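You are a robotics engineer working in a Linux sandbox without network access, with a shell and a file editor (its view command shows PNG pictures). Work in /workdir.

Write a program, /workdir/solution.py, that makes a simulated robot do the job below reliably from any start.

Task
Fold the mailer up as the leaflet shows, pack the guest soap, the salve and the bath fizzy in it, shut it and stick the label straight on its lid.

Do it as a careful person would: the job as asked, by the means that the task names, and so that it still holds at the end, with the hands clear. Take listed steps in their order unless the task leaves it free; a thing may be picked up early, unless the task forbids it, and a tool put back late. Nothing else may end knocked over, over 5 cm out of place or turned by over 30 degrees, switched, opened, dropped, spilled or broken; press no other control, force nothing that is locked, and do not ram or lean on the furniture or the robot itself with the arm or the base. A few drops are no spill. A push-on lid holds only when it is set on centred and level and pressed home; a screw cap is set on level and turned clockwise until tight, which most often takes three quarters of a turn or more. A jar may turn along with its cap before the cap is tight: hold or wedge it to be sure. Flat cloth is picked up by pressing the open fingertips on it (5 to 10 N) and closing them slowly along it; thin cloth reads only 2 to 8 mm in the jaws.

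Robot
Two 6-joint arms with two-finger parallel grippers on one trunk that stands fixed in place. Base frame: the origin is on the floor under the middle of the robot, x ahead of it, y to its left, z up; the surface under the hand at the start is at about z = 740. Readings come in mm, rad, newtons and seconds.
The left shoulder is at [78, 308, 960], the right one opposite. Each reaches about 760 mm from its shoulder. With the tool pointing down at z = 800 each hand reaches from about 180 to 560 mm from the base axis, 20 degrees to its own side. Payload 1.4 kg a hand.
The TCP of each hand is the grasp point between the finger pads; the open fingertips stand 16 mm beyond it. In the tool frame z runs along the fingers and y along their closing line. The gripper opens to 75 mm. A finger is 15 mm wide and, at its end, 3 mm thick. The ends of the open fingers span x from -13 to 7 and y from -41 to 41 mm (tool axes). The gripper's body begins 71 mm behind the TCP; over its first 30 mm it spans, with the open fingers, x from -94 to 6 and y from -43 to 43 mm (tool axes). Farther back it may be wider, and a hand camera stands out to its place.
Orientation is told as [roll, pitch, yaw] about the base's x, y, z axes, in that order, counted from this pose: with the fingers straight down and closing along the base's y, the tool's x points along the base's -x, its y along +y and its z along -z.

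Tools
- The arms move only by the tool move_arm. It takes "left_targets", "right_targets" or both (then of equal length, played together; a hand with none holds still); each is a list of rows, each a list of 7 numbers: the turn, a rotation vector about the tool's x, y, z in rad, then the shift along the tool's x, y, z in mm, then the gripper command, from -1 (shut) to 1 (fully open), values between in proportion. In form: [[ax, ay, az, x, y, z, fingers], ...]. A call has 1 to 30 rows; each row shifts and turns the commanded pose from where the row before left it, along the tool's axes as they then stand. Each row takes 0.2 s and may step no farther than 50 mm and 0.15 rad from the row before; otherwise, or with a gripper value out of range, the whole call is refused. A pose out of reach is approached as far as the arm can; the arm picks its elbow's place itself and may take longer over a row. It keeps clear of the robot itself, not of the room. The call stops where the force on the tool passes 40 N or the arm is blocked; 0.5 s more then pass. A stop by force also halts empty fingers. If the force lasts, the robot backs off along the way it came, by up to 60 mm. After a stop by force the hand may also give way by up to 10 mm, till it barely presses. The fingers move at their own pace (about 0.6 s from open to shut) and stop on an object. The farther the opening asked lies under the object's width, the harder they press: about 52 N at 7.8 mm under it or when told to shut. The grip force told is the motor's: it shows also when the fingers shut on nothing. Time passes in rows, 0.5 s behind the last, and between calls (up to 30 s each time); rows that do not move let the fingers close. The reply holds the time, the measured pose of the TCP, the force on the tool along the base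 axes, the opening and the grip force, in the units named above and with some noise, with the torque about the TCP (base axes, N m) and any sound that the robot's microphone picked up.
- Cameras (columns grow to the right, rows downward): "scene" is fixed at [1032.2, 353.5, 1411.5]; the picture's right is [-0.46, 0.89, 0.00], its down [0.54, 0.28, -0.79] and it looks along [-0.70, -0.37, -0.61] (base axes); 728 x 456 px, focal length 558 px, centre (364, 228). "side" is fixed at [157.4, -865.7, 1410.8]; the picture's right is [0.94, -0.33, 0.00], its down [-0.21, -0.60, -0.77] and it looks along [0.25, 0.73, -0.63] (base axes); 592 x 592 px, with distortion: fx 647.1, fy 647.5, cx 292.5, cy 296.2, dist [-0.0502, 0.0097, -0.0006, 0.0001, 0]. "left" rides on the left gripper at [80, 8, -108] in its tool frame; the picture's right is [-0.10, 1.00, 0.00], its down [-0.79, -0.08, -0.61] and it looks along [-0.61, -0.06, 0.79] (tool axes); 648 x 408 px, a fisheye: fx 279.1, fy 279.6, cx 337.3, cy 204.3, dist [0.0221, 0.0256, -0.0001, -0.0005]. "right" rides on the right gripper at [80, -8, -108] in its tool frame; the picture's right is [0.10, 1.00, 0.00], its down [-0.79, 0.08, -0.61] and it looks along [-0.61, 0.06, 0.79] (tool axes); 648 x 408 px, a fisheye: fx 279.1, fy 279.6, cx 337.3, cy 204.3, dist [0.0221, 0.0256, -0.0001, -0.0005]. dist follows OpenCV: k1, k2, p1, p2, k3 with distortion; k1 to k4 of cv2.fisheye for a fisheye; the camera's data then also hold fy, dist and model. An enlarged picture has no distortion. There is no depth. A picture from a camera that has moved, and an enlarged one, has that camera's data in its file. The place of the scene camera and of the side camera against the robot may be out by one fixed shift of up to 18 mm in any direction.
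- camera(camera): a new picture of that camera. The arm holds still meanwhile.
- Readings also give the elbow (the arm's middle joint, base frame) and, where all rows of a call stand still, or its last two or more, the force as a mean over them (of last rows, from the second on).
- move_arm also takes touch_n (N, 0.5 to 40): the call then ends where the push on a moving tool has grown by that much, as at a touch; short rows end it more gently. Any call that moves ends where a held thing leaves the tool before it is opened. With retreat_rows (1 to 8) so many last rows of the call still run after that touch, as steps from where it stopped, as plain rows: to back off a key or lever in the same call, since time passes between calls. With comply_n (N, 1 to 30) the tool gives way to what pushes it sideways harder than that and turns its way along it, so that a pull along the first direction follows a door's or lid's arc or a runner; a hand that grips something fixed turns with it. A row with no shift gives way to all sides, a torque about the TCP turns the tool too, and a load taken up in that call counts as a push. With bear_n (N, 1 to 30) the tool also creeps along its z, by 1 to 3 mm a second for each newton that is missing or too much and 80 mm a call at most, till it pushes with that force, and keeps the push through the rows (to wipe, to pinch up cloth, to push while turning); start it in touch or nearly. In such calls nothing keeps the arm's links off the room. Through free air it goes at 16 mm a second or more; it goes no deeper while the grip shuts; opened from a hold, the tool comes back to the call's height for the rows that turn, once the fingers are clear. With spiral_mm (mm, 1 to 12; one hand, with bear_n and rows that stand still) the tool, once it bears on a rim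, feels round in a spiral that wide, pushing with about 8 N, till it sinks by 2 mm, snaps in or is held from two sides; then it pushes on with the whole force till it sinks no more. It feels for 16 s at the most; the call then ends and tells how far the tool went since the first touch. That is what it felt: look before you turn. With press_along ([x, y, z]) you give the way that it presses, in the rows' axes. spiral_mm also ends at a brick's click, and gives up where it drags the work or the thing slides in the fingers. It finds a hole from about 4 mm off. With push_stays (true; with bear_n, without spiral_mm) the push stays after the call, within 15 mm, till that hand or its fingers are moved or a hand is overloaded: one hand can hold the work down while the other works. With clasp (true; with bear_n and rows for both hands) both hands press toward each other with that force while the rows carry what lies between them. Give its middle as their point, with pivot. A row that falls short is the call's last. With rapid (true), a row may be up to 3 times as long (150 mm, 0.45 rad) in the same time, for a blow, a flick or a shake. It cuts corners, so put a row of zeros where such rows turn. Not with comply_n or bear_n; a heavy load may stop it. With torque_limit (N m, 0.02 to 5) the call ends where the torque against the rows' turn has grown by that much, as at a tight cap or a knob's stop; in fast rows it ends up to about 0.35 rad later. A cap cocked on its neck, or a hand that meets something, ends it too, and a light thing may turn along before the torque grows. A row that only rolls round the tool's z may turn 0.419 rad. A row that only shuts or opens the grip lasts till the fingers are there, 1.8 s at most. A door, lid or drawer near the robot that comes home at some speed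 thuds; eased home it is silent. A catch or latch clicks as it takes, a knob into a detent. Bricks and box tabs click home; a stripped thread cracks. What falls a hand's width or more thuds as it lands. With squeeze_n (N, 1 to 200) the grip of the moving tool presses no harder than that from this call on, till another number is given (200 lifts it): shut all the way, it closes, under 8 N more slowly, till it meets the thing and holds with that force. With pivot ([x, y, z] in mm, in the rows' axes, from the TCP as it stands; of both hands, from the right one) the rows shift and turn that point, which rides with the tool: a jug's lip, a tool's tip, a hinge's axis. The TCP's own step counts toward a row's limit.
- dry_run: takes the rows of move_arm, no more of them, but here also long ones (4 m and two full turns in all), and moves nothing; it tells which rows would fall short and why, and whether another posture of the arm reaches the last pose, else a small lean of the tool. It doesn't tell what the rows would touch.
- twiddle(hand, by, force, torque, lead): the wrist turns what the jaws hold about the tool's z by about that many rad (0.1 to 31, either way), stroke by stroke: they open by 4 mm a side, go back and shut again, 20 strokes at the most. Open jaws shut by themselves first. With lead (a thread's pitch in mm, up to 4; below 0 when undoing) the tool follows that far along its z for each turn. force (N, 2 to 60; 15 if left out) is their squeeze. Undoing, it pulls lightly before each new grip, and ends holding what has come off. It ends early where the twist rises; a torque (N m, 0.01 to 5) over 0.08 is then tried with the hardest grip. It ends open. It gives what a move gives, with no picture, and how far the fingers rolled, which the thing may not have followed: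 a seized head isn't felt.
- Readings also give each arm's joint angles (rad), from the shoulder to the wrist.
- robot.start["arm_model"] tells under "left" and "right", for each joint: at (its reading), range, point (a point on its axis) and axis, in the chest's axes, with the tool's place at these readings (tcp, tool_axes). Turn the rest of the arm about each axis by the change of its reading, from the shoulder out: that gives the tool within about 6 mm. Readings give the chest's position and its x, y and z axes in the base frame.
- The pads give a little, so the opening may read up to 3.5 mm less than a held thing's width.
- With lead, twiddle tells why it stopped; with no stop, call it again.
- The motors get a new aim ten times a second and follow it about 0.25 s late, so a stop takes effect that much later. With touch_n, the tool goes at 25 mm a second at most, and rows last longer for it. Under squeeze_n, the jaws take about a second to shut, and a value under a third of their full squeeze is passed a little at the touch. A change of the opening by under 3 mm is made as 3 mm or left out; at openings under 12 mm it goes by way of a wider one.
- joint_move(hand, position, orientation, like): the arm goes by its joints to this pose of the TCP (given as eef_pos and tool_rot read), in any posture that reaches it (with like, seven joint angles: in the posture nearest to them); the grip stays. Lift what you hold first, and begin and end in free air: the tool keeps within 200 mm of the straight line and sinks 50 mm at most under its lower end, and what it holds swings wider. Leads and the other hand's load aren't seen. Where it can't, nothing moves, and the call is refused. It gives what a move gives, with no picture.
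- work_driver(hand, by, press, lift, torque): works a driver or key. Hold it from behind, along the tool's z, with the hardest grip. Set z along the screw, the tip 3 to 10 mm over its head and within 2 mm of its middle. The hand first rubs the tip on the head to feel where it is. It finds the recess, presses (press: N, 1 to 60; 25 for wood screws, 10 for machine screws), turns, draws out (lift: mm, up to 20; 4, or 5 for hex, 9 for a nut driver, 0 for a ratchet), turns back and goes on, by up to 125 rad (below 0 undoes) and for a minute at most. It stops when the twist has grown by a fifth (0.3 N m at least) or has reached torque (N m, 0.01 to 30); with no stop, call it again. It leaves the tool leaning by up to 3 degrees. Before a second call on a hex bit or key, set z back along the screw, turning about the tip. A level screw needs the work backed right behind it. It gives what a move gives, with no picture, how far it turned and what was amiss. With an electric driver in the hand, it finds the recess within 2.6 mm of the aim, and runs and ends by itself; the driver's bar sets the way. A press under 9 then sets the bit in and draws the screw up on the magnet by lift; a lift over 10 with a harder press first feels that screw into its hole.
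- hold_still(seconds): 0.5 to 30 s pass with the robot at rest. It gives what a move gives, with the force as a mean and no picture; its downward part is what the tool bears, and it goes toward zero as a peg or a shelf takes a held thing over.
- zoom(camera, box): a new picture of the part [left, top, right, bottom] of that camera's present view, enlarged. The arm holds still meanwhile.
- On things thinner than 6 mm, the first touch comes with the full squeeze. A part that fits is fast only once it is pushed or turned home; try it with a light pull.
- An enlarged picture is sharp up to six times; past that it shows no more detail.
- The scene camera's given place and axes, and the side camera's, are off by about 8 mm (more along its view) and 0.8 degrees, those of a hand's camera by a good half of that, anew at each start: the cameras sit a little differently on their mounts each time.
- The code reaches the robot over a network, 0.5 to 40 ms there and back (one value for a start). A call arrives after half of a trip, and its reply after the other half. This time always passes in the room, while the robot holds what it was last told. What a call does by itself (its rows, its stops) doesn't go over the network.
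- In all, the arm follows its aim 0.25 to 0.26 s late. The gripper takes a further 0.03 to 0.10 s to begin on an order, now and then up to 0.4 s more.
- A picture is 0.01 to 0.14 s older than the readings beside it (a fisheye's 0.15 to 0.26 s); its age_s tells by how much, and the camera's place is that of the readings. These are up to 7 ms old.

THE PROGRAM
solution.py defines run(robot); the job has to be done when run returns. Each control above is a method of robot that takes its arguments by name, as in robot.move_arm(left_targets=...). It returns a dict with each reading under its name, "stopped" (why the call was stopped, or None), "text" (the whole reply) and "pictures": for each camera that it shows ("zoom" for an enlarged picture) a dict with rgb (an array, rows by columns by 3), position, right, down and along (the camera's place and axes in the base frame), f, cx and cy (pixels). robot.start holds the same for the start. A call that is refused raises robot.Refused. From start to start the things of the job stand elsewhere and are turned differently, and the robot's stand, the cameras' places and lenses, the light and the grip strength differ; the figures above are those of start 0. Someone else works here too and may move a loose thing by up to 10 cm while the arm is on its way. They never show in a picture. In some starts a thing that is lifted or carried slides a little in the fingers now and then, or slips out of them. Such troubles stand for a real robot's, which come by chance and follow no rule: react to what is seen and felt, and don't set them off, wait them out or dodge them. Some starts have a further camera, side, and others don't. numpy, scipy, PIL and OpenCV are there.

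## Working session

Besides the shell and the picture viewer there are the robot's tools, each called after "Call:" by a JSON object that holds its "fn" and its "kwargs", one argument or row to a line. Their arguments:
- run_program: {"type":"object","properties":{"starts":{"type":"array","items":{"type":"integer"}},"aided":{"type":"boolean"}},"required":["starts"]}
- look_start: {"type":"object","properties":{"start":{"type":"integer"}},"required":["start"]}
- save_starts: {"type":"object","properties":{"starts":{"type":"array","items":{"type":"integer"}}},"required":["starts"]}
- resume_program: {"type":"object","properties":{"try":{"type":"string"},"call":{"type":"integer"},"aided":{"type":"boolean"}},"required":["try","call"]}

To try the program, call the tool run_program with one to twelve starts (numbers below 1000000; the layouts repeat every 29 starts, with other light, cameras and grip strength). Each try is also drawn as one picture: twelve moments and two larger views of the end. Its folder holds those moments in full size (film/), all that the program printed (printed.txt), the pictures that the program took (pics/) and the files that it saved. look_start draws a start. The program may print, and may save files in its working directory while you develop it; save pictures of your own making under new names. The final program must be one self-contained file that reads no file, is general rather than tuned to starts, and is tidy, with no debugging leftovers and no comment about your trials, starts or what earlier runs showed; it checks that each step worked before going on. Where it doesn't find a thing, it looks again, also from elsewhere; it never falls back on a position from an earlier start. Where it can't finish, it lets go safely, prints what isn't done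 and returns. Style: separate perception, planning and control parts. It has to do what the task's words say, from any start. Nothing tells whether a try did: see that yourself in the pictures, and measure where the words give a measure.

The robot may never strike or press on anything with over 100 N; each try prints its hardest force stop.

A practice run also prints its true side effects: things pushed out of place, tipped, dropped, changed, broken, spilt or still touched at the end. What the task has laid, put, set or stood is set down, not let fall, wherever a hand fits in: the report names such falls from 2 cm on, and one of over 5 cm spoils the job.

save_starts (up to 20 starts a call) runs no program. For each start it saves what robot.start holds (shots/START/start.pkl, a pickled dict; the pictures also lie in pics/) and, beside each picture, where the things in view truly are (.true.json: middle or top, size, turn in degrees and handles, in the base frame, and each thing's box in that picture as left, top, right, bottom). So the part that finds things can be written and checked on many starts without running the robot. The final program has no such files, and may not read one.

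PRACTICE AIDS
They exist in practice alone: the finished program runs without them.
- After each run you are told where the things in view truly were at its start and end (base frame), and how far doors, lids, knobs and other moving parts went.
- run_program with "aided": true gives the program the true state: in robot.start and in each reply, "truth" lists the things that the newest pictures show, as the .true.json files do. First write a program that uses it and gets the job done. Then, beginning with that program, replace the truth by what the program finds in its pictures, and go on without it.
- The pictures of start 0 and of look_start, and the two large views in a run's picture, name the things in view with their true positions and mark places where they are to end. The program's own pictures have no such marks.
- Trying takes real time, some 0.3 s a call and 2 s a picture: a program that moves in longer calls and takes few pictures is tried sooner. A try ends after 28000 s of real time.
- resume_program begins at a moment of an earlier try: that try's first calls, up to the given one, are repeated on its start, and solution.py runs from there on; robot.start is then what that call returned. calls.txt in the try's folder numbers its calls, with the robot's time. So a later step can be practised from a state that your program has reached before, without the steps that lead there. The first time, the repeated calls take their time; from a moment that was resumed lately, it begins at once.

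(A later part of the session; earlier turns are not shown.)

View /workdir/tmp/m.png

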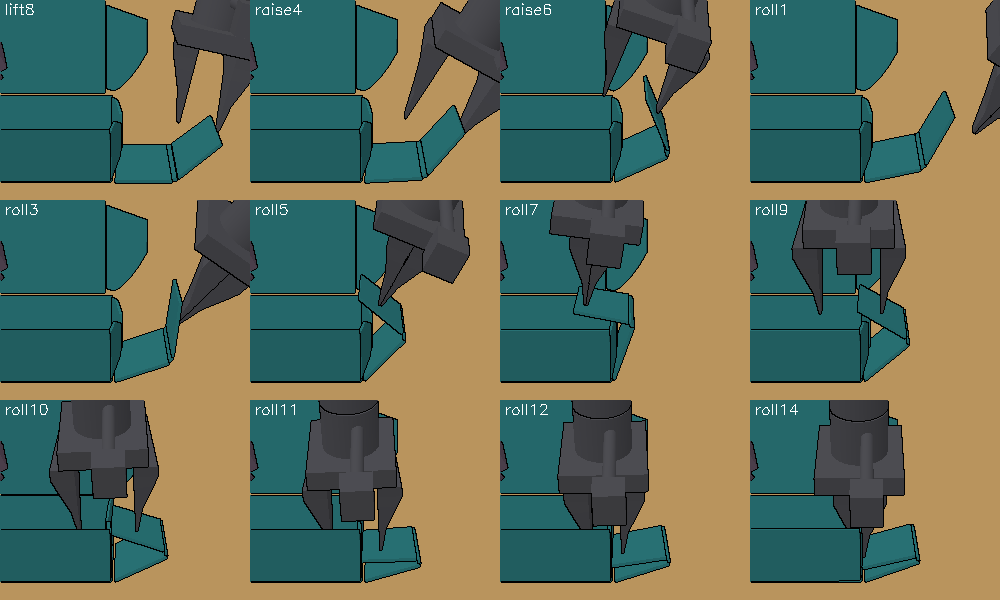

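```bash
cd /workdir && ls -la . src exp tmp | head -120
```

```text
.:
total 168
drwxr-xr-x  9 agent agent  4096 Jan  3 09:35 .
drwxr-xr-x 22 root  root   4096 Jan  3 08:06 ..
-rw-r--r--  1 agent agent   588 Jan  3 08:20 build.py
-rw-r--r--  1 agent agent  4353 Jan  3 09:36 des.py
drwxr-xr-x  2 agent agent  4096 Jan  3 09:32 exp
-rwxr-xr-x  1 agent agent   330 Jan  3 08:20 last.sh
-rw-r--r--  1 agent agent 38816 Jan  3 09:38 lib.py
-rw-r--r--  1 agent agent   585 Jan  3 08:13 mont.py
drwxr-xr-x  2 agent agent  4096 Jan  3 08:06 pics
-rw-r--r--  1 agent agent  1645 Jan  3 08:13 rect.py
drwxr-xr-x 26 agent agent  4096 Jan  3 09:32 runs
drwxr-xr-x 22 agent agent  4096 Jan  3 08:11 shots
-rw-r--r--  1 agent agent 12888 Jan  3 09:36 sim.py
-rw-r--r--  1 agent agent 38814 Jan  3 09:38 solution.py
drwxr-xr-x  2 agent agent  4096 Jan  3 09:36 src
drwxr-xr-x  3 agent agent  4096 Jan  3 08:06 start0
-rw-r--r--  1 agent agent  1030 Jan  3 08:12 summ.py
drwxr-xr-x  2 agent agent  4096 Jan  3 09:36 tmp

exp:
total 116
drwxr-xr-x 2 agent agent 4096 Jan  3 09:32 .
drwxr-xr-x 9 agent agent 4096 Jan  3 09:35 ..
-rw-r--r-- 1 agent agent  624 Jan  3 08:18 a2.py
-rw-r--r-- 1 agent agent 2509 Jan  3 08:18 a3.py
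-rw-r--r-- 1 agent agent  708 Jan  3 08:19 a4.py
-rw-r--r-- 1 agent agent  845 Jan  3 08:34 a5.py
-rw-r--r-- 1 agent agent  551 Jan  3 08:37 a6.py
-rw-r--r-- 1 agent agent 6101 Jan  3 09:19 dev.py
-rw-r--r-- 1 agent agent 1140 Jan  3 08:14 e1.py
-rw-r--r-- 1 agent agent 1462 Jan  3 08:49 e10.py
-rw-r--r-- 1 agent agent 1155 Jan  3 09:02 e11.py
-rw-r--r-- 1 agent agent  762 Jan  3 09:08 e12.py
-rw-r--r-- 1 agent agent 1671 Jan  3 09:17 e13.py
-rw-r--r-- 1 agent agent 1031 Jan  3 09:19 e14.py
-rw-r--r-- 1 agent agent 1291 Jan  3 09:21 e15.py
-rw-r--r-- 1 agent agent  795 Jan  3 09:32 e16.py
-rw-r--r-- 1 agent agent 1098 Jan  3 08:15 e2.py
-rw-r--r-- 1 agent agent  166 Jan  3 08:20 e3.py
-rw-r--r-- 1 agent agent  680 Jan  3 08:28 e4.py
-rw-r--r-- 1 agent agent 1230 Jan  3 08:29 e5.py
-rw-r--r-- 1 agent agent 1350 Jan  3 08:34 e6.py
-rw-r--r-- 1 agent agent 1644 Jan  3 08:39 e7.py
-rw-r--r-- 1 agent agent  754 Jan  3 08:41 e8.py
-rw-r--r-- 1 agent agent 1450 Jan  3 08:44 e9.py
-rw-r--r-- 1 agent agent 3812 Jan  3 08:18 flat.py
-rw-r--r-- 1 agent agent  541 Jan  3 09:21 frc.py
-rw-r--r-- 1 agent agent 3361 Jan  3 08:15 lib0.py
-rw-r--r-- 1 agent agent  947 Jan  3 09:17 top.py

src:
total 60
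drwxr-xr-x 2 agent agent 4096 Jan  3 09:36 .
drwxr-xr-x 9 agent agent 4096 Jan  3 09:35 ..
-rw-r--r-- 1 agent agent 2874 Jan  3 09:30 00_head.py
-rw-r--r-- 1 agent agent 2802 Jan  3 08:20 10_mailer.py
-rw-r--r-- 1 agent agent 6949 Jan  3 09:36 20_arm.py
-rw-r--r-- 1 agent agent 8005 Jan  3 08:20 30_view.py
-rw-r--r-- 1 agent agent 2390 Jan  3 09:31 40_plan.py
-rw-r--r-- 1 agent agent 1574 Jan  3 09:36 42_room.py
-rw-r--r-- 1 agent agent 6844 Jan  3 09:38 45_folds.py
-rw-r--r-- 1 agent agent 5737 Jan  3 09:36 50_control.py
-rw-r--r-- 1 agent agent 1641 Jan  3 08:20 60_job.py

tmp:
total 11512
drwxr-xr-x 2 agent agent    4096 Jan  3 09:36 .
drwxr-xr-x 9 agent agent    4096 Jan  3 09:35 ..
-rw-r--r-- 1 agent agent    1027 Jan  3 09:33 a.py
-rw-r--r-- 1 agent agent  468667 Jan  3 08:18 cal0.pkl
-rw-r--r-- 1 agent agent     843 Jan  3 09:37 d1.py
-rw-r--r-- 1 agent agent     529 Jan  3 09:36 d2.py
-rw-r--r-- 1 agent agent     513 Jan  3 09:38 d3.py
-rw-r--r-- 1 agent agent  115747 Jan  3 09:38 m.png
-rw-r--r-- 1 agent agent 1289850 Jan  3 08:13 m2.png
-rw-r--r-- 1 agent agent 1728923 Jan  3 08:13 r0.png
-rw-r--r-- 1 agent agent  422192 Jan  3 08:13 r1.png
-rw-r--r-- 1 agent agent 2641312 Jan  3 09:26 scenes0.png
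-rw-r--r-- 1 agent agent 1772835 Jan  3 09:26 scenes1.png
-rw-r--r-- 1 agent agent  772002 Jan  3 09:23 t0.png
-rw-r--r-- 1 agent agent  834496 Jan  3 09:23 t1.png
-rw-r--r-- 1 agent agent  882668 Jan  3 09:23 t2.png
-rw-r--r-- 1 agent agent  812979 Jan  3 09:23 t3.png
```

```bash
cd /workdir && cat src/00_head.py src/10_mailer.py src/20_arm.py
```

```text
"""Fold a gift mailer, pack it, shut it and label it.

Lengths are in mm.  A pose is a 4 x 4 matrix.  A hand's pose is that of its fingertips, with the
tool's axes.  The box frame lies on the table under the middle of the mailer's bottom, with X to
the right and Y towards the lid.
"""
import copy

import cv2
import numpy as np
from scipy import ndimage
from scipy.optimize import least_squares

TABLE_Z = 740.0
HANDS = ("left", "right")
SIDE = {"left": -1, "right": 1}
OTHER = {"left": "right", "right": "left"}
RIGHTWARD, FORWARD, DOWN = np.diag([1.0, -1.0, -1.0])


class Failure(Exception):
    """A step that could not be done."""


# ======================================================================================
# Geometry
# ======================================================================================

def unit(v):
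    v = np.asarray(v, float)
    return v / (np.linalg.norm(v, axis=-1, keepdims=True) + 1e-12)


def sind(degrees):
    return np.sin(np.radians(degrees))


def cosd(degrees):
    return np.cos(np.radians(degrees))


def rotation(vector):
    return cv2.Rodrigues(np.asarray(vector, float))[0]


def rotation_vector(matrix):
    axis = np.array([matrix[2, 1] - matrix[1, 2], matrix[0, 2] - matrix[2, 0],
                     matrix[1, 0] - matrix[0, 1]]) / 2
    sine = np.linalg.norm(axis)
    return axis * np.arctan2(sine, (np.trace(matrix) - 1) / 2) / max(sine, 1e-12)


def pose(position=(0, 0, 0), axes=None):
    result = np.eye(4)
    result[:3, 3] = position
    if axes is not None:
        result[:3, :3] = axes
    return result


def inverse(frame):
    return pose(-frame[:3, :3].T @ frame[:3, 3], frame[:3, :3].T)


def apply(frame, points):
    return np.asarray(points, float) @ frame[:3, :3].T + frame[:3, 3]


def on_table(x, y, yaw):
    """The frame that lies on the table at x, y, turned by yaw degrees."""
    return pose((x, y, TABLE_Z), rotation((0, 0, np.radians(yaw))))


def place_of(frame):
    """x, y and yaw of a frame that lies on the table."""
    return np.array([frame[0, 3], frame[1, 3], np.degrees(np.arctan2(frame[1, 0], frame[0, 0]))])


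def turn_about(point, axis, degrees):
    axes = rotation(unit(axis) * np.radians(degrees))
    return pose(point - axes @ np.asarray(point, float), axes)


def blend(first, second, share):
    turn = rotation_vector(first[:3, :3].T @ second[:3, :3])
    return pose(first[:3, 3] + share * (second[:3, 3] - first[:3, 3]),
                first[:3, :3] @ rotation(share * turn))


def separation(first, second):
    """Distance (mm) and angle (rad) between two poses."""
    return (np.linalg.norm(first[:3, 3] - second[:3, 3]),
            np.linalg.norm(rotation_vector(first[:3, :3].T @ second[:3, :3])))


def arc(x, y, radius, start, end, count=5):
    return [(x + radius * cosd(a), y + radius * sind(a)) for a in np.linspace(start, end, count)]


# ======================================================================================
# The mailer: its panels as they lie in the flat blank
# ======================================================================================

CARD = 3.0


class Panel:
    """A stiff piece of the blank; it rises about a crease through `hinge` on its parent."""

    def __init__(self, parent, hinge, outward, outline):
        self.parent = parent
        self.hinge = np.array([*hinge, CARD / 2])
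        self.axis = np.cross([*outward, 0], [0, 0, 1.0])
        self.outline = np.array(outline, float)


def make_panels():
    def both_halves(half):
        return half + [(-x, y) for x, y in half[::-1] if abs(x) > 1e-6]

    panels = {
        "bottom": Panel(None, (0, 0), (0, 1), both_halves([(98, -56.5), (98, 56.5)])),
        "front": Panel("bottom", (0, -56.5), (0, -1),
                       both_halves(arc(0, -114.3, 11, 90, 0) + [(95, -114.3), (95, -56.5)])),
        "back": Panel("bottom", (0, 56.5), (0, 1), both_halves([(95, 56.5), (95, 114.3)])),
        "lid": Panel("back", (0, 114.3), (0, 1), both_halves([(87, 114.3), (87, 223)])),
        "tuck": Panel("lid", (0, 223), (0, 1), both_halves([(82, 223)] + arc(60, 252, 22, 0, 90))),
    }
    ear = [(95, 59.5), (142, 59.5), (147, 64.5), (147, 96), (122, 110), (95, 112)]
    wings = [
        ("front ear", "front", 95, [(x, -y) for x, y in ear[::-1]]),
        ("back ear", "back", 95, ear),
        ("outer", "bottom", 98, [(98, -56.5), (101, -57.7), (156.5, -57.7), (156.5, 57.7),
                                 (101, 57.7), (98, 56.5)]),
        ("top", "{} outer", 156.5, [(156.5, -54), (162, -54), (162, 54), (156.5, 54)]),
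        ("inner", "{} top", 162, [(162, -54), (218.5, -50.5), (218.5, 50.5), (162, 54)]),
        ("flap", "lid", 87, [(87, 116), (95, 117.5), (105, 123), (115, 132.5), (125, 145.5),
                             (135, 162), (135, 199), (87, 216)]),
    ]
    for hand, side in SIDE.items():
        for name, parent, crease, outline in wings:
            panels[f"{hand} {name}"] = Panel(parent.format(hand), (side * crease, 0), (side, 0),
                                             [(side * x, y) for x, y in outline[::side]])
    return panels


PANELS = make_panels()
SLOTS = [np.array([(89, 18), (93.5, 18), (93.5, 41), (89, 41)]) * (sx, sy)
         for sx in (-1, 1) for sy in (-1, 1)]


def panel_frames(angles):
    """Where each panel of the flat blank is carried by the given crease angles (degrees)."""
    frames = {"bottom": np.eye(4)}
    for name, panel in PANELS.items():
        if panel.parent:
            frames[name] = frames[panel.parent] @ turn_about(panel.hinge, panel.axis,
                                                             angles.get(name, 0.0))
    return frames


# ======================================================================================
# The arms: kinematics, and what lies between their readings and the truth
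# ======================================================================================

JOINT_LOW = np.array([-2.583, -1.536, 0.36, -1.536, 0.2, -2.059])    # short of a straight elbow or wrist
JOINT_HIGH = np.array([3.019, 2.059, 3.054, 1.536, 3.107, 2.059])
JOINT_STIFFNESS = np.array([240.0, 300.0, 280.0, 30.0, 18.0, 15.0])
SHOULDER = np.array([60.0, -300.0, 960.0])
UPPER_ARM, FOREARM, FOREARM_BEND, WRIST_LINK = 264.0, 252.24, 0.2402, 74.3
TIP_FROM_TCP = np.array([-5.0, 0.0, 16.0])
TIP_FROM_WRIST = np.array([44.0, 0.0, 166.1]) + TIP_FROM_TCP
FULL_GAP, TIP_WIDTH, TIP_THICKNESS = 75.0, 12.0, 2.5
MIRROR = np.diag([1.0, -1.0, 1.0, 1.0])


def as_right(hand, frame):
    """The left arm is the mirror image of the right one."""
    return MIRROR @ frame @ MIRROR if hand == "left" else frame


def joint_angles(hand, tip):
    """The six joint angles for a fingertip pose; the elbow is straight where it is too far."""
    tip = as_right(hand, tip)
    across, _, along = tip[:3, :3].T
    wrist = apply(tip, -TIP_FROM_WRIST) - SHOULDER
    outward = unit([wrist[0], wrist[1], 0])
    normal = np.array([-outward[1], outward[0], 0])
    pitch = np.arctan2(along @ outward, along[2]) % (2 * np.pi)
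    swivel = np.cos(pitch) * outward - [0, 0, np.sin(pitch)]
    reach = wrist @ outward - WRIST_LINK * np.sin(pitch) - 20
    height = wrist[2] - WRIST_LINK * np.cos(pitch)
    elbow = np.arccos(np.clip((reach ** 2 + height ** 2 - UPPER_ARM ** 2 - FOREARM ** 2)
                              / (2 * UPPER_ARM * FOREARM), -1, 1))
    shoulder = np.arctan2(reach, height) - np.arctan2(FOREARM * np.sin(elbow),
                                                      UPPER_ARM + FOREARM * np.cos(elbow))
    return np.array([np.arctan2(outward[1], outward[0]), shoulder, elbow + FOREARM_BEND,
                     pitch - shoulder - elbow - FOREARM_BEND,
                     np.pi / 2 - np.arcsin(np.clip(along @ normal, -1, 1)),
                     np.arctan2(-swivel @ tip[:3, 1], swivel @ across)])


def joint_margin(hand, tip):
    """How far (rad) the nearest joint is from its end; below zero the pose is out of reach."""
    angles = joint_angles(hand, tip)
    return min((angles - JOINT_LOW).min(), (JOINT_HIGH - angles).min())


def arm_chain(angles):
    """Fingertip pose of the right arm, and a point on and the direction of each joint's axis."""
    links = ((0, 0, 0), (20, 0, 0), (0, 0, UPPER_ARM), (-60, 0, 245), (0, 0, WRIST_LINK), (0, 0, 0))
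    point, axes, points, directions = SHOULDER, np.eye(3), [], []
    for link, axis, angle in zip(links, (2, 1, 1, 1, 0, 2), angles - [0, 0, 0, 0, np.pi / 2, 0]):
        point = point + axes @ link
        points.append(point)
        directions.append(axes[:, axis])
        axes = axes @ rotation(np.eye(3)[axis] * angle)
    return pose(point + axes @ TIP_FROM_WRIST, axes), np.array(points), np.array(directions)


def within_reach(hand, tip):
    """This pose, or the nearest one that the joints allow."""
    angles = np.clip(joint_angles(hand, tip), JOINT_LOW + 0.01, JOINT_HIGH - 0.01)
    return as_right(hand, arm_chain(angles)[0])


def gravity_torques(angles):
    """Roughly what the arm's own weight puts on each joint (N m)."""
    tip, points, directions = arm_chain(angles)
    centres = np.array([points[0], points[1:3].mean(0), points[2:4].mean(0),
                        points[4] - 50 * directions[4], points[4], apply(tip, (-39, 0, -116))])
    weights = np.triu(np.tile([0, 13.7, 9.8, 4.5, 3.9, 5.9], (6, 1)))
    moments = (weights @ centres - weights.sum(1)[:, None] * points) / 1000
    return moments[:, 0] * directions[:, 1] - moments[:, 1] * directions[:, 0]


def pushing(hand, tip, force):
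    """The pose to aim at so that the soft joints make fingertips held at `tip` exert `force`."""
    angles = joint_angles(hand, tip)
    rest, points, directions = arm_chain(angles)
    levers = np.cross(directions, rest[:3, 3] - points) / 1000
    torques = levers @ (np.asarray(force) * (1, SIDE[hand], 1))
    return tip @ as_right(hand, inverse(rest) @ arm_chain(angles + torques / JOINT_STIFFNESS)[0])


class ArmModel:
    """Joint offsets, sag and play of one arm, and how its base and its camera really sit."""

    SPREAD = np.r_[0.5, 1, 1, 4, 3, 3,                 # joint offsets, degrees
                   0.01, 0.1, 0.15, 0.5, 0.5, 0.01,    # sag, degrees per N m
                   0.01, 0.01, 0.01, 0.25, 0.25, 0.01, # play, degrees
                   15, 15, 10, 0.4, 0.4, 0.4,          # base, mm and degrees
                   3, 3, 3, 0.5, 0.5, 0.5]             # camera, mm and degrees

    def __init__(self, hand, mount):
        self.hand = hand
        self.mount = mount
        self.errors = np.zeros(len(self.SPREAD))

    def tip_at(self, angles, torques):
        offset, sag, play, base, _ = self.errors.reshape(5, 6)
        tip = arm_chain(angles + np.radians(offset + sag * torques + play * np.tanh(torques / 0.1)))[0]
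        tilt = rotation(np.radians(base[3:]))
        return as_right(self.hand, pose(SHOULDER - tilt @ SHOULDER + base[:3], tilt) @ tip)

    def camera_on(self, tip):
        slip = self.errors[-6:]
        return tip @ self.mount @ pose(slip[:3], rotation(np.radians(slip[3:])))

    def true_pose(self, read):
        angles = joint_angles(self.hand, read)
        nominal = as_right(self.hand, arm_chain(angles)[0])
        return read @ inverse(nominal) @ self.tip_at(angles, gravity_torques(angles))

    def read_pose(self, true):
        read = true
        for _ in range(4):
            read = read @ inverse(self.true_pose(read)) @ true
        return read


def calibrate(models, sightings, blank):
    """Fit the arm models to (hand, read pose, camera pose in the box frame) triples.

    Returns the blank's frame and the root mean square of what is left unexplained (mm).
    """
    postures = [joint_angles(hand, read) for hand, read, _ in sightings]
    torques = [gravity_torques(angles) for angles in postures]

    def misfit(x):
        for hand, share in zip(HANDS, x[3:].reshape(2, -1)):
            models[hand].errors = share * ArmModel.SPREAD
        box, rows = on_table(*x[:3]), []
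        for (hand, _, seen), angles, torque in zip(sightings, postures, torques):
            gap = inverse(box @ seen) @ models[hand].camera_on(models[hand].tip_at(angles, torque))
            rows += [apply(gap, (0, 0, 150)) - (0, 0, 150), 150 * rotation_vector(gap[:3, :3])]
        return np.r_[np.ravel(rows) / 0.4, x[3:]]

    fit = least_squares(misfit, np.r_[place_of(blank), np.zeros(2 * len(ArmModel.SPREAD))],
                        loss="soft_l1", f_scale=2.5, max_nfev=25, ftol=1e-4)
    left_over = misfit(fit.x)[:6 * len(sightings)] * 0.4
    return on_table(*fit.x[:3]), float(np.sqrt(np.mean(left_over ** 2)))
```

```bash
cd /workdir && cat src/30_view.py src/40_plan.py src/42_room.py
```

```text
# ======================================================================================
# Perception
# ======================================================================================

class View:
    """A picture with its lens, and its camera's pose (x right, y down, z along the view)."""

    def __init__(self, picture):
        self.rgb = np.asarray(picture["rgb"], np.float32)
        self.size = np.array(self.rgb.shape[1::-1])
        self.focal = np.array([picture["f"], picture.get("fy") or picture["f"]])
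        self.centre = np.array([picture["cx"], picture["cy"]]) - 0.5
        self.model = picture.get("model")
        self.dist = np.array(picture.get("dist", ()), float)
        u, _, vt = np.linalg.svd(np.array([picture[k] for k in ("right", "down", "along")]).T)
        self.pose = pose(picture["position"], u @ vt)

    def fisheye_gain(self, angle):
        return 1 + sum(k * angle ** (2 * n + 2) for n, k in enumerate(self.dist))

    def pixels(self, points):
        local = apply(inverse(self.pose), points)
        if self.model == "fisheye":
            radius = np.linalg.norm(local[..., :2], axis=-1, keepdims=True) + 1e-9
            angle = np.arctan2(radius, local[..., 2:])
            flat = local[..., :2] / radius * angle * self.fisheye_gain(np.minimum(angle, 1.5))
        else:
            flat = local[..., :2] / np.maximum(local[..., 2:], 1.0)
            if self.dist.any():
                k1, k2, p1, p2, k3 = self.dist
                r2 = np.minimum((flat ** 2).sum(-1, keepdims=True), 1.5)
                flat = (flat * (1 + k1 * r2 + k2 * r2 ** 2 + k3 * r2 ** 3
                                + 2 * (flat @ (p2, p1))[..., None]) + r2 * (p2, p1))
        return self.centre + self.focal * flat

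    def local_rays(self, pixels):
        flat = (np.asarray(pixels, float).reshape(-1, 2) - self.centre) / self.focal
        if self.model == "fisheye":
            radius = np.linalg.norm(flat, axis=1, keepdims=True) + 1e-9
            angle = radius
            for _ in range(12):
                angle = radius / self.fisheye_gain(angle)
            return np.c_[flat / radius * np.sin(angle), np.cos(angle)]
        if self.dist.any():
            flat = cv2.undistortPoints(flat[:, None], np.eye(3), self.dist)[:, 0]
        return unit(np.c_[flat, np.ones(len(flat))])

    def on_level(self, pixels, z):
        """Where the rays through these pixels meet the level plane at height z."""
        rays = self.local_rays(pixels) @ self.pose[:3, :3].T
        return self.pose[:3, 3] + rays * ((z - self.pose[2, 3]) / np.minimum(rays[:, 2:], -0.02))

    def shows(self, pixels, border=3):
        inside = ((pixels >= border) & (pixels < self.size - border)).all(-1)
        if self.model == "fisheye":
            inside &= np.linalg.norm((pixels - self.centre) / self.focal, axis=-1) < 1.13
        return inside


def sample(image, pixels):
    """Interpolated values of an image at a two-dimensional array of pixels."""
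    pixels = np.asarray(pixels, np.float32)
    return cv2.remap(image, pixels[..., 0], pixels[..., 1], cv2.INTER_LINEAR)


def is_teal(rgb):
    red, green, blue = np.moveaxis(rgb, -1, 0)
    return (green > 1.2 * red) & (blue > 1.12 * red) & (green - red > 9) & (blue > 0.8 * green)


def is_wood(rgb):
    red, green, blue = np.moveaxis(rgb, -1, 0)
    return (red > 1.25 * blue) & (red > 1.03 * green) & (green > 1.05 * blue) & (red > 45)


class Outline:
    """Signed distance from the edge of the flat blank, in the box frame."""

    ORIGIN, SCALE = np.array([-330, -220]), 4

    def __init__(self):
        mask = np.zeros((620 * self.SCALE, 660 * self.SCALE), np.uint8)
        shapes = [(panel.outline, 1) for panel in PANELS.values()] + [(slot, 0) for slot in SLOTS]
        for shape, value in shapes:
            corners = np.round((shape - self.ORIGIN) * self.SCALE * 16).astype(np.int32)
            cv2.fillPoly(mask, [corners], value, shift=4)
        inside, outside = (cv2.distanceTransform(m, cv2.DIST_L2, 0) for m in (mask, 1 - mask))
        self.field = cv2.GaussianBlur(np.where(mask, 1 - inside, outside), (0, 0), 1) / self.SCALE

    def distance(self, points):
        cells = (points[..., :2] - self.ORIGIN) * self.SCALE
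        return ndimage.map_coordinates(self.field, [cells[..., 1], cells[..., 0]], order=1,
                                       mode="nearest", output=float)


OUTLINE = Outline()


def table_grid(step, z=TABLE_Z):
    x, y = np.meshgrid(np.arange(0, 900, step), np.arange(-750, 750, step), indexing="ij")
    return np.stack([x, y, np.full(x.shape, z)], -1).astype(float)


def find_blank(views):
    """The flat blank's frame, roughly, and the share of it that was seen to be teal."""
    step, half = 5, 60
    grid = table_grid(step)
    votes = np.zeros(grid.shape[:2], np.float32)
    for view in views:
        pixels = view.pixels(grid)
        colours = sample(cv2.GaussianBlur(view.rgb, (0, 0), 1), pixels)
        votes += view.shows(pixels) * (1.0 * is_teal(colours) - is_wood(colours))
    votes = np.pad(np.clip(votes, -1, 1), half)
    offsets = step * np.stack(np.mgrid[-half:half + 1, -half:half + 1], -1)
    best = (-np.inf, None)
    for yaw in range(-180, 180, 3):
        distance = OUTLINE.distance(offsets @ on_table(0, 0, yaw)[:2, :2])
        template = ((distance < 0) - 0.5 * ((distance > 0) & (distance < 20))).astype(np.float32)
        scores = cv2.matchTemplate(votes, template, cv2.TM_CCORR) / np.abs(template).sum()
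        cell = np.unravel_index(scores.argmax(), scores.shape)
        if scores[cell] > best[0]:
            best = (scores[cell], on_table(*grid[cell][:2], yaw))
    return best[1], best[0]


def teal_borders(view):
    """Subpixel points where teal card ends against the wooden table."""
    image = cv2.GaussianBlur(view.rgb, (0, 0), 0.6)
    teal = is_teal(image).astype(np.uint8)
    contours = [c[:, 0] for c in cv2.findContours(teal, cv2.RETR_LIST, cv2.CHAIN_APPROX_NONE)[0]
                if len(c) > 30]
    if not contours:
        return np.zeros((0, 2))
    points = np.vstack(contours)
    slope = np.stack(np.gradient(cv2.GaussianBlur(teal.astype(np.float32), (0, 0), 1.5))[::-1], -1)
    normals = -unit(slope[points[:, 1], points[:, 0]])
    steps = np.arange(-4, 9.01, 0.5)
    colours = sample(image, points[:, None] + steps[:, None] * normals[:, None])
    beyond = colours[:, -4:].mean(1)
    cool = colours[..., 1:].sum(-1) - colours[..., 0] * (beyond[:, 1:].sum(-1) / (beyond[:, 0] + 1e-3))[:, None]
    cool /= np.maximum(cool[:, :3].mean(1, keepdims=True), 1.0)
    rows, cross = np.arange(len(points)), np.argmax(cool < 0.5, 1)
    before, after = cool[rows, cross - 1], cool[rows, cross]
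    shift = steps[cross - 1] + 0.5 * (before - 0.5) / np.maximum(before - after, 1e-6)
    return (points + shift[:, None] * normals)[is_wood(beyond) & (cross > 3) & (cross < 14)]


def locate_camera(view, blank):
    """The camera's pose in the frame of the flat blank, or None if the outline does not fit."""
    borders = teal_borders(view)
    if len(borders) < 200:
        return None
    rays, guess = view.local_rays(borders), inverse(blank) @ view.pose
    reach = np.linalg.norm(guess[:3, 3])

    def moved(x):
        return pose(guess[:3, 3] + x[:3], rotation(x[3:] / reach) @ guess[:3, :3])

    def misfit(x, stiffness):
        camera = moved(x)
        directions = rays @ camera[:3, :3].T
        ranges = (CARD - camera[2, 3]) / np.minimum(directions[:, 2], -0.05)
        distances = OUTLINE.distance(camera[:3, 3] + directions * ranges[:, None])
        return np.r_[distances * np.median(ranges) / ranges, stiffness * x]

    x = np.zeros(6)
    for tolerance, stiffness in ((10, 1), (3, 0.3), (1, 0.03), (0.4, 0.003)):
        x = least_squares(misfit, x, loss="cauchy", f_scale=tolerance, args=(stiffness,),
                          max_nfev=30).x
    fitting = np.abs(misfit(x, 0)[:-6]) < 1.2
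    return moved(x) if fitting.sum() > 200 and fitting.mean() > 0.55 else None


# ======================================================================================
# Planning
# ======================================================================================

OVERFOLD = 136.0    # card that is held this far over springs back to nearly square
THRUST = 7.0        # N against a cut edge, so that friction can lift it
FORK = 40.0         # opening of a hand that has one finger under a panel and one over it


def grip(position, heading=-90.0, lean=(0.0, 0.0)):
    """A fingertip pose.

    With the fingers straight down, `heading` is the direction (degrees from X) in which the
    camera stands out; the hand is then leant over its tips by `lean` degrees towards X and Y.
    """
    upright = np.array([[cosd(heading), sind(heading), 0], [sind(heading), -cosd(heading), 0],
                        [0, 0, -1]]).T
    return pose(position, rotation(np.radians([-lean[1], lean[0], 0])) @ upright)


def rest_pose(hand):
    return grip((290, -SIDE[hand] * 310, TABLE_Z + 220), 180)


def swing(hand, start, end):
    """Poses on a straight line whose turn follows the joints, so that none runs into its end."""
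    first, last = joint_angles(hand, start), joint_angles(hand, end)
    count = max(1, int(np.ceil(np.abs(last - first).max() / 0.37)))
    return [pose(blend(start, end, share)[:3, 3],
                 as_right(hand, arm_chain(first + share * (last - first))[0])[:3, :3])
            for share in np.arange(1, count) / count] + [end]


def survey_poses(hand, blank):
    """Varied poses from which a hand's camera sees most of the flat blank."""
    side = SIDE[hand]
    x, y, _ = apply(blank, (0, 30, 0))
    frame = on_table(np.clip(x, 320, 420), y, -90)
    wishes = [(0, 30, 150, 0, (0, 0)), (60, 20, 105, 0, (40, 0)), (90, -10, 105, 60, (35, -10)),
              (0, -10, 115, 110, (10, 10)), (-40, 10, 105, 50, (-15, 0)), (0, 40, 110, 10, (0, -25)),
              (90, 30, 105, -50, (15, -10)), (60, 0, 110, -30, (20, 20)), (-30, 10, 105, 20, (30, 10))]
    poses = []
    for aside, ahead, up, turn, lean in wishes:
        for back in range(0, 200, 20):
            wish = frame @ grip((side * (aside + back), ahead - 0.6 * back, up), -90 + side * turn,
                                (side * lean[0], lean[1]))
            if joint_margin(hand, wish) > 0.2:
                poses.append(wish)
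                break
    return poses


def box_distance(points, centre, half):
    beyond = np.abs(points - centre) - half
    return np.linalg.norm(np.maximum(beyond, 0), axis=-1) + np.minimum(beyond.max(-1), 0)


class Room:
    """What stands around the mailer, each thing as a frame on the table."""

    HAND_BALLS = np.array([(91, -8, -131, 21), (45, -8, -135, 8), (-45, 0, -58, 14), (-39, 0, -135, 30),
                           (-39, 0, -185, 34), *((x, y, -92, 14) for x in (-79, 1) for y in (-33, 33))])

    def __init__(self, feeder, tray, leaflet, edge):
        self.feeder, self.tray, self.leaflet, self.edge = feeder, tray, leaflet, edge

    def clearance(self, points):
        """Distance from the feeder, the tray with its goods, the leaflet and the robot's trunk."""
        return np.min([box_distance(apply(inverse(self.feeder), points), 0, (60, 60, 76)),
                       box_distance(apply(inverse(self.feeder), points), (0, -60, 75), (30, 25, 1)),
                       box_distance(apply(inverse(self.tray), points), 0, (85, 110, 30)),
                       apply(inverse(self.leaflet), points) @ (0, -cosd(20), sind(20)),
                       box_distance(points, (0, 0, 821), (157, 440, 33))], 0)

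    def margin(self, hand, tip):
        """How much room (mm) a hand has at this pose; a degree to a joint's end counts as 2 mm."""
        balls = apply(tip, self.HAND_BALLS[:, :3] * (1, SIDE[hand], 1))
        free = np.minimum(self.clearance(balls), balls[:, 2] - TABLE_Z) - self.HAND_BALLS[:, 3]
        return min(free.min(), 2 * np.degrees(joint_margin(hand, tip)))
```

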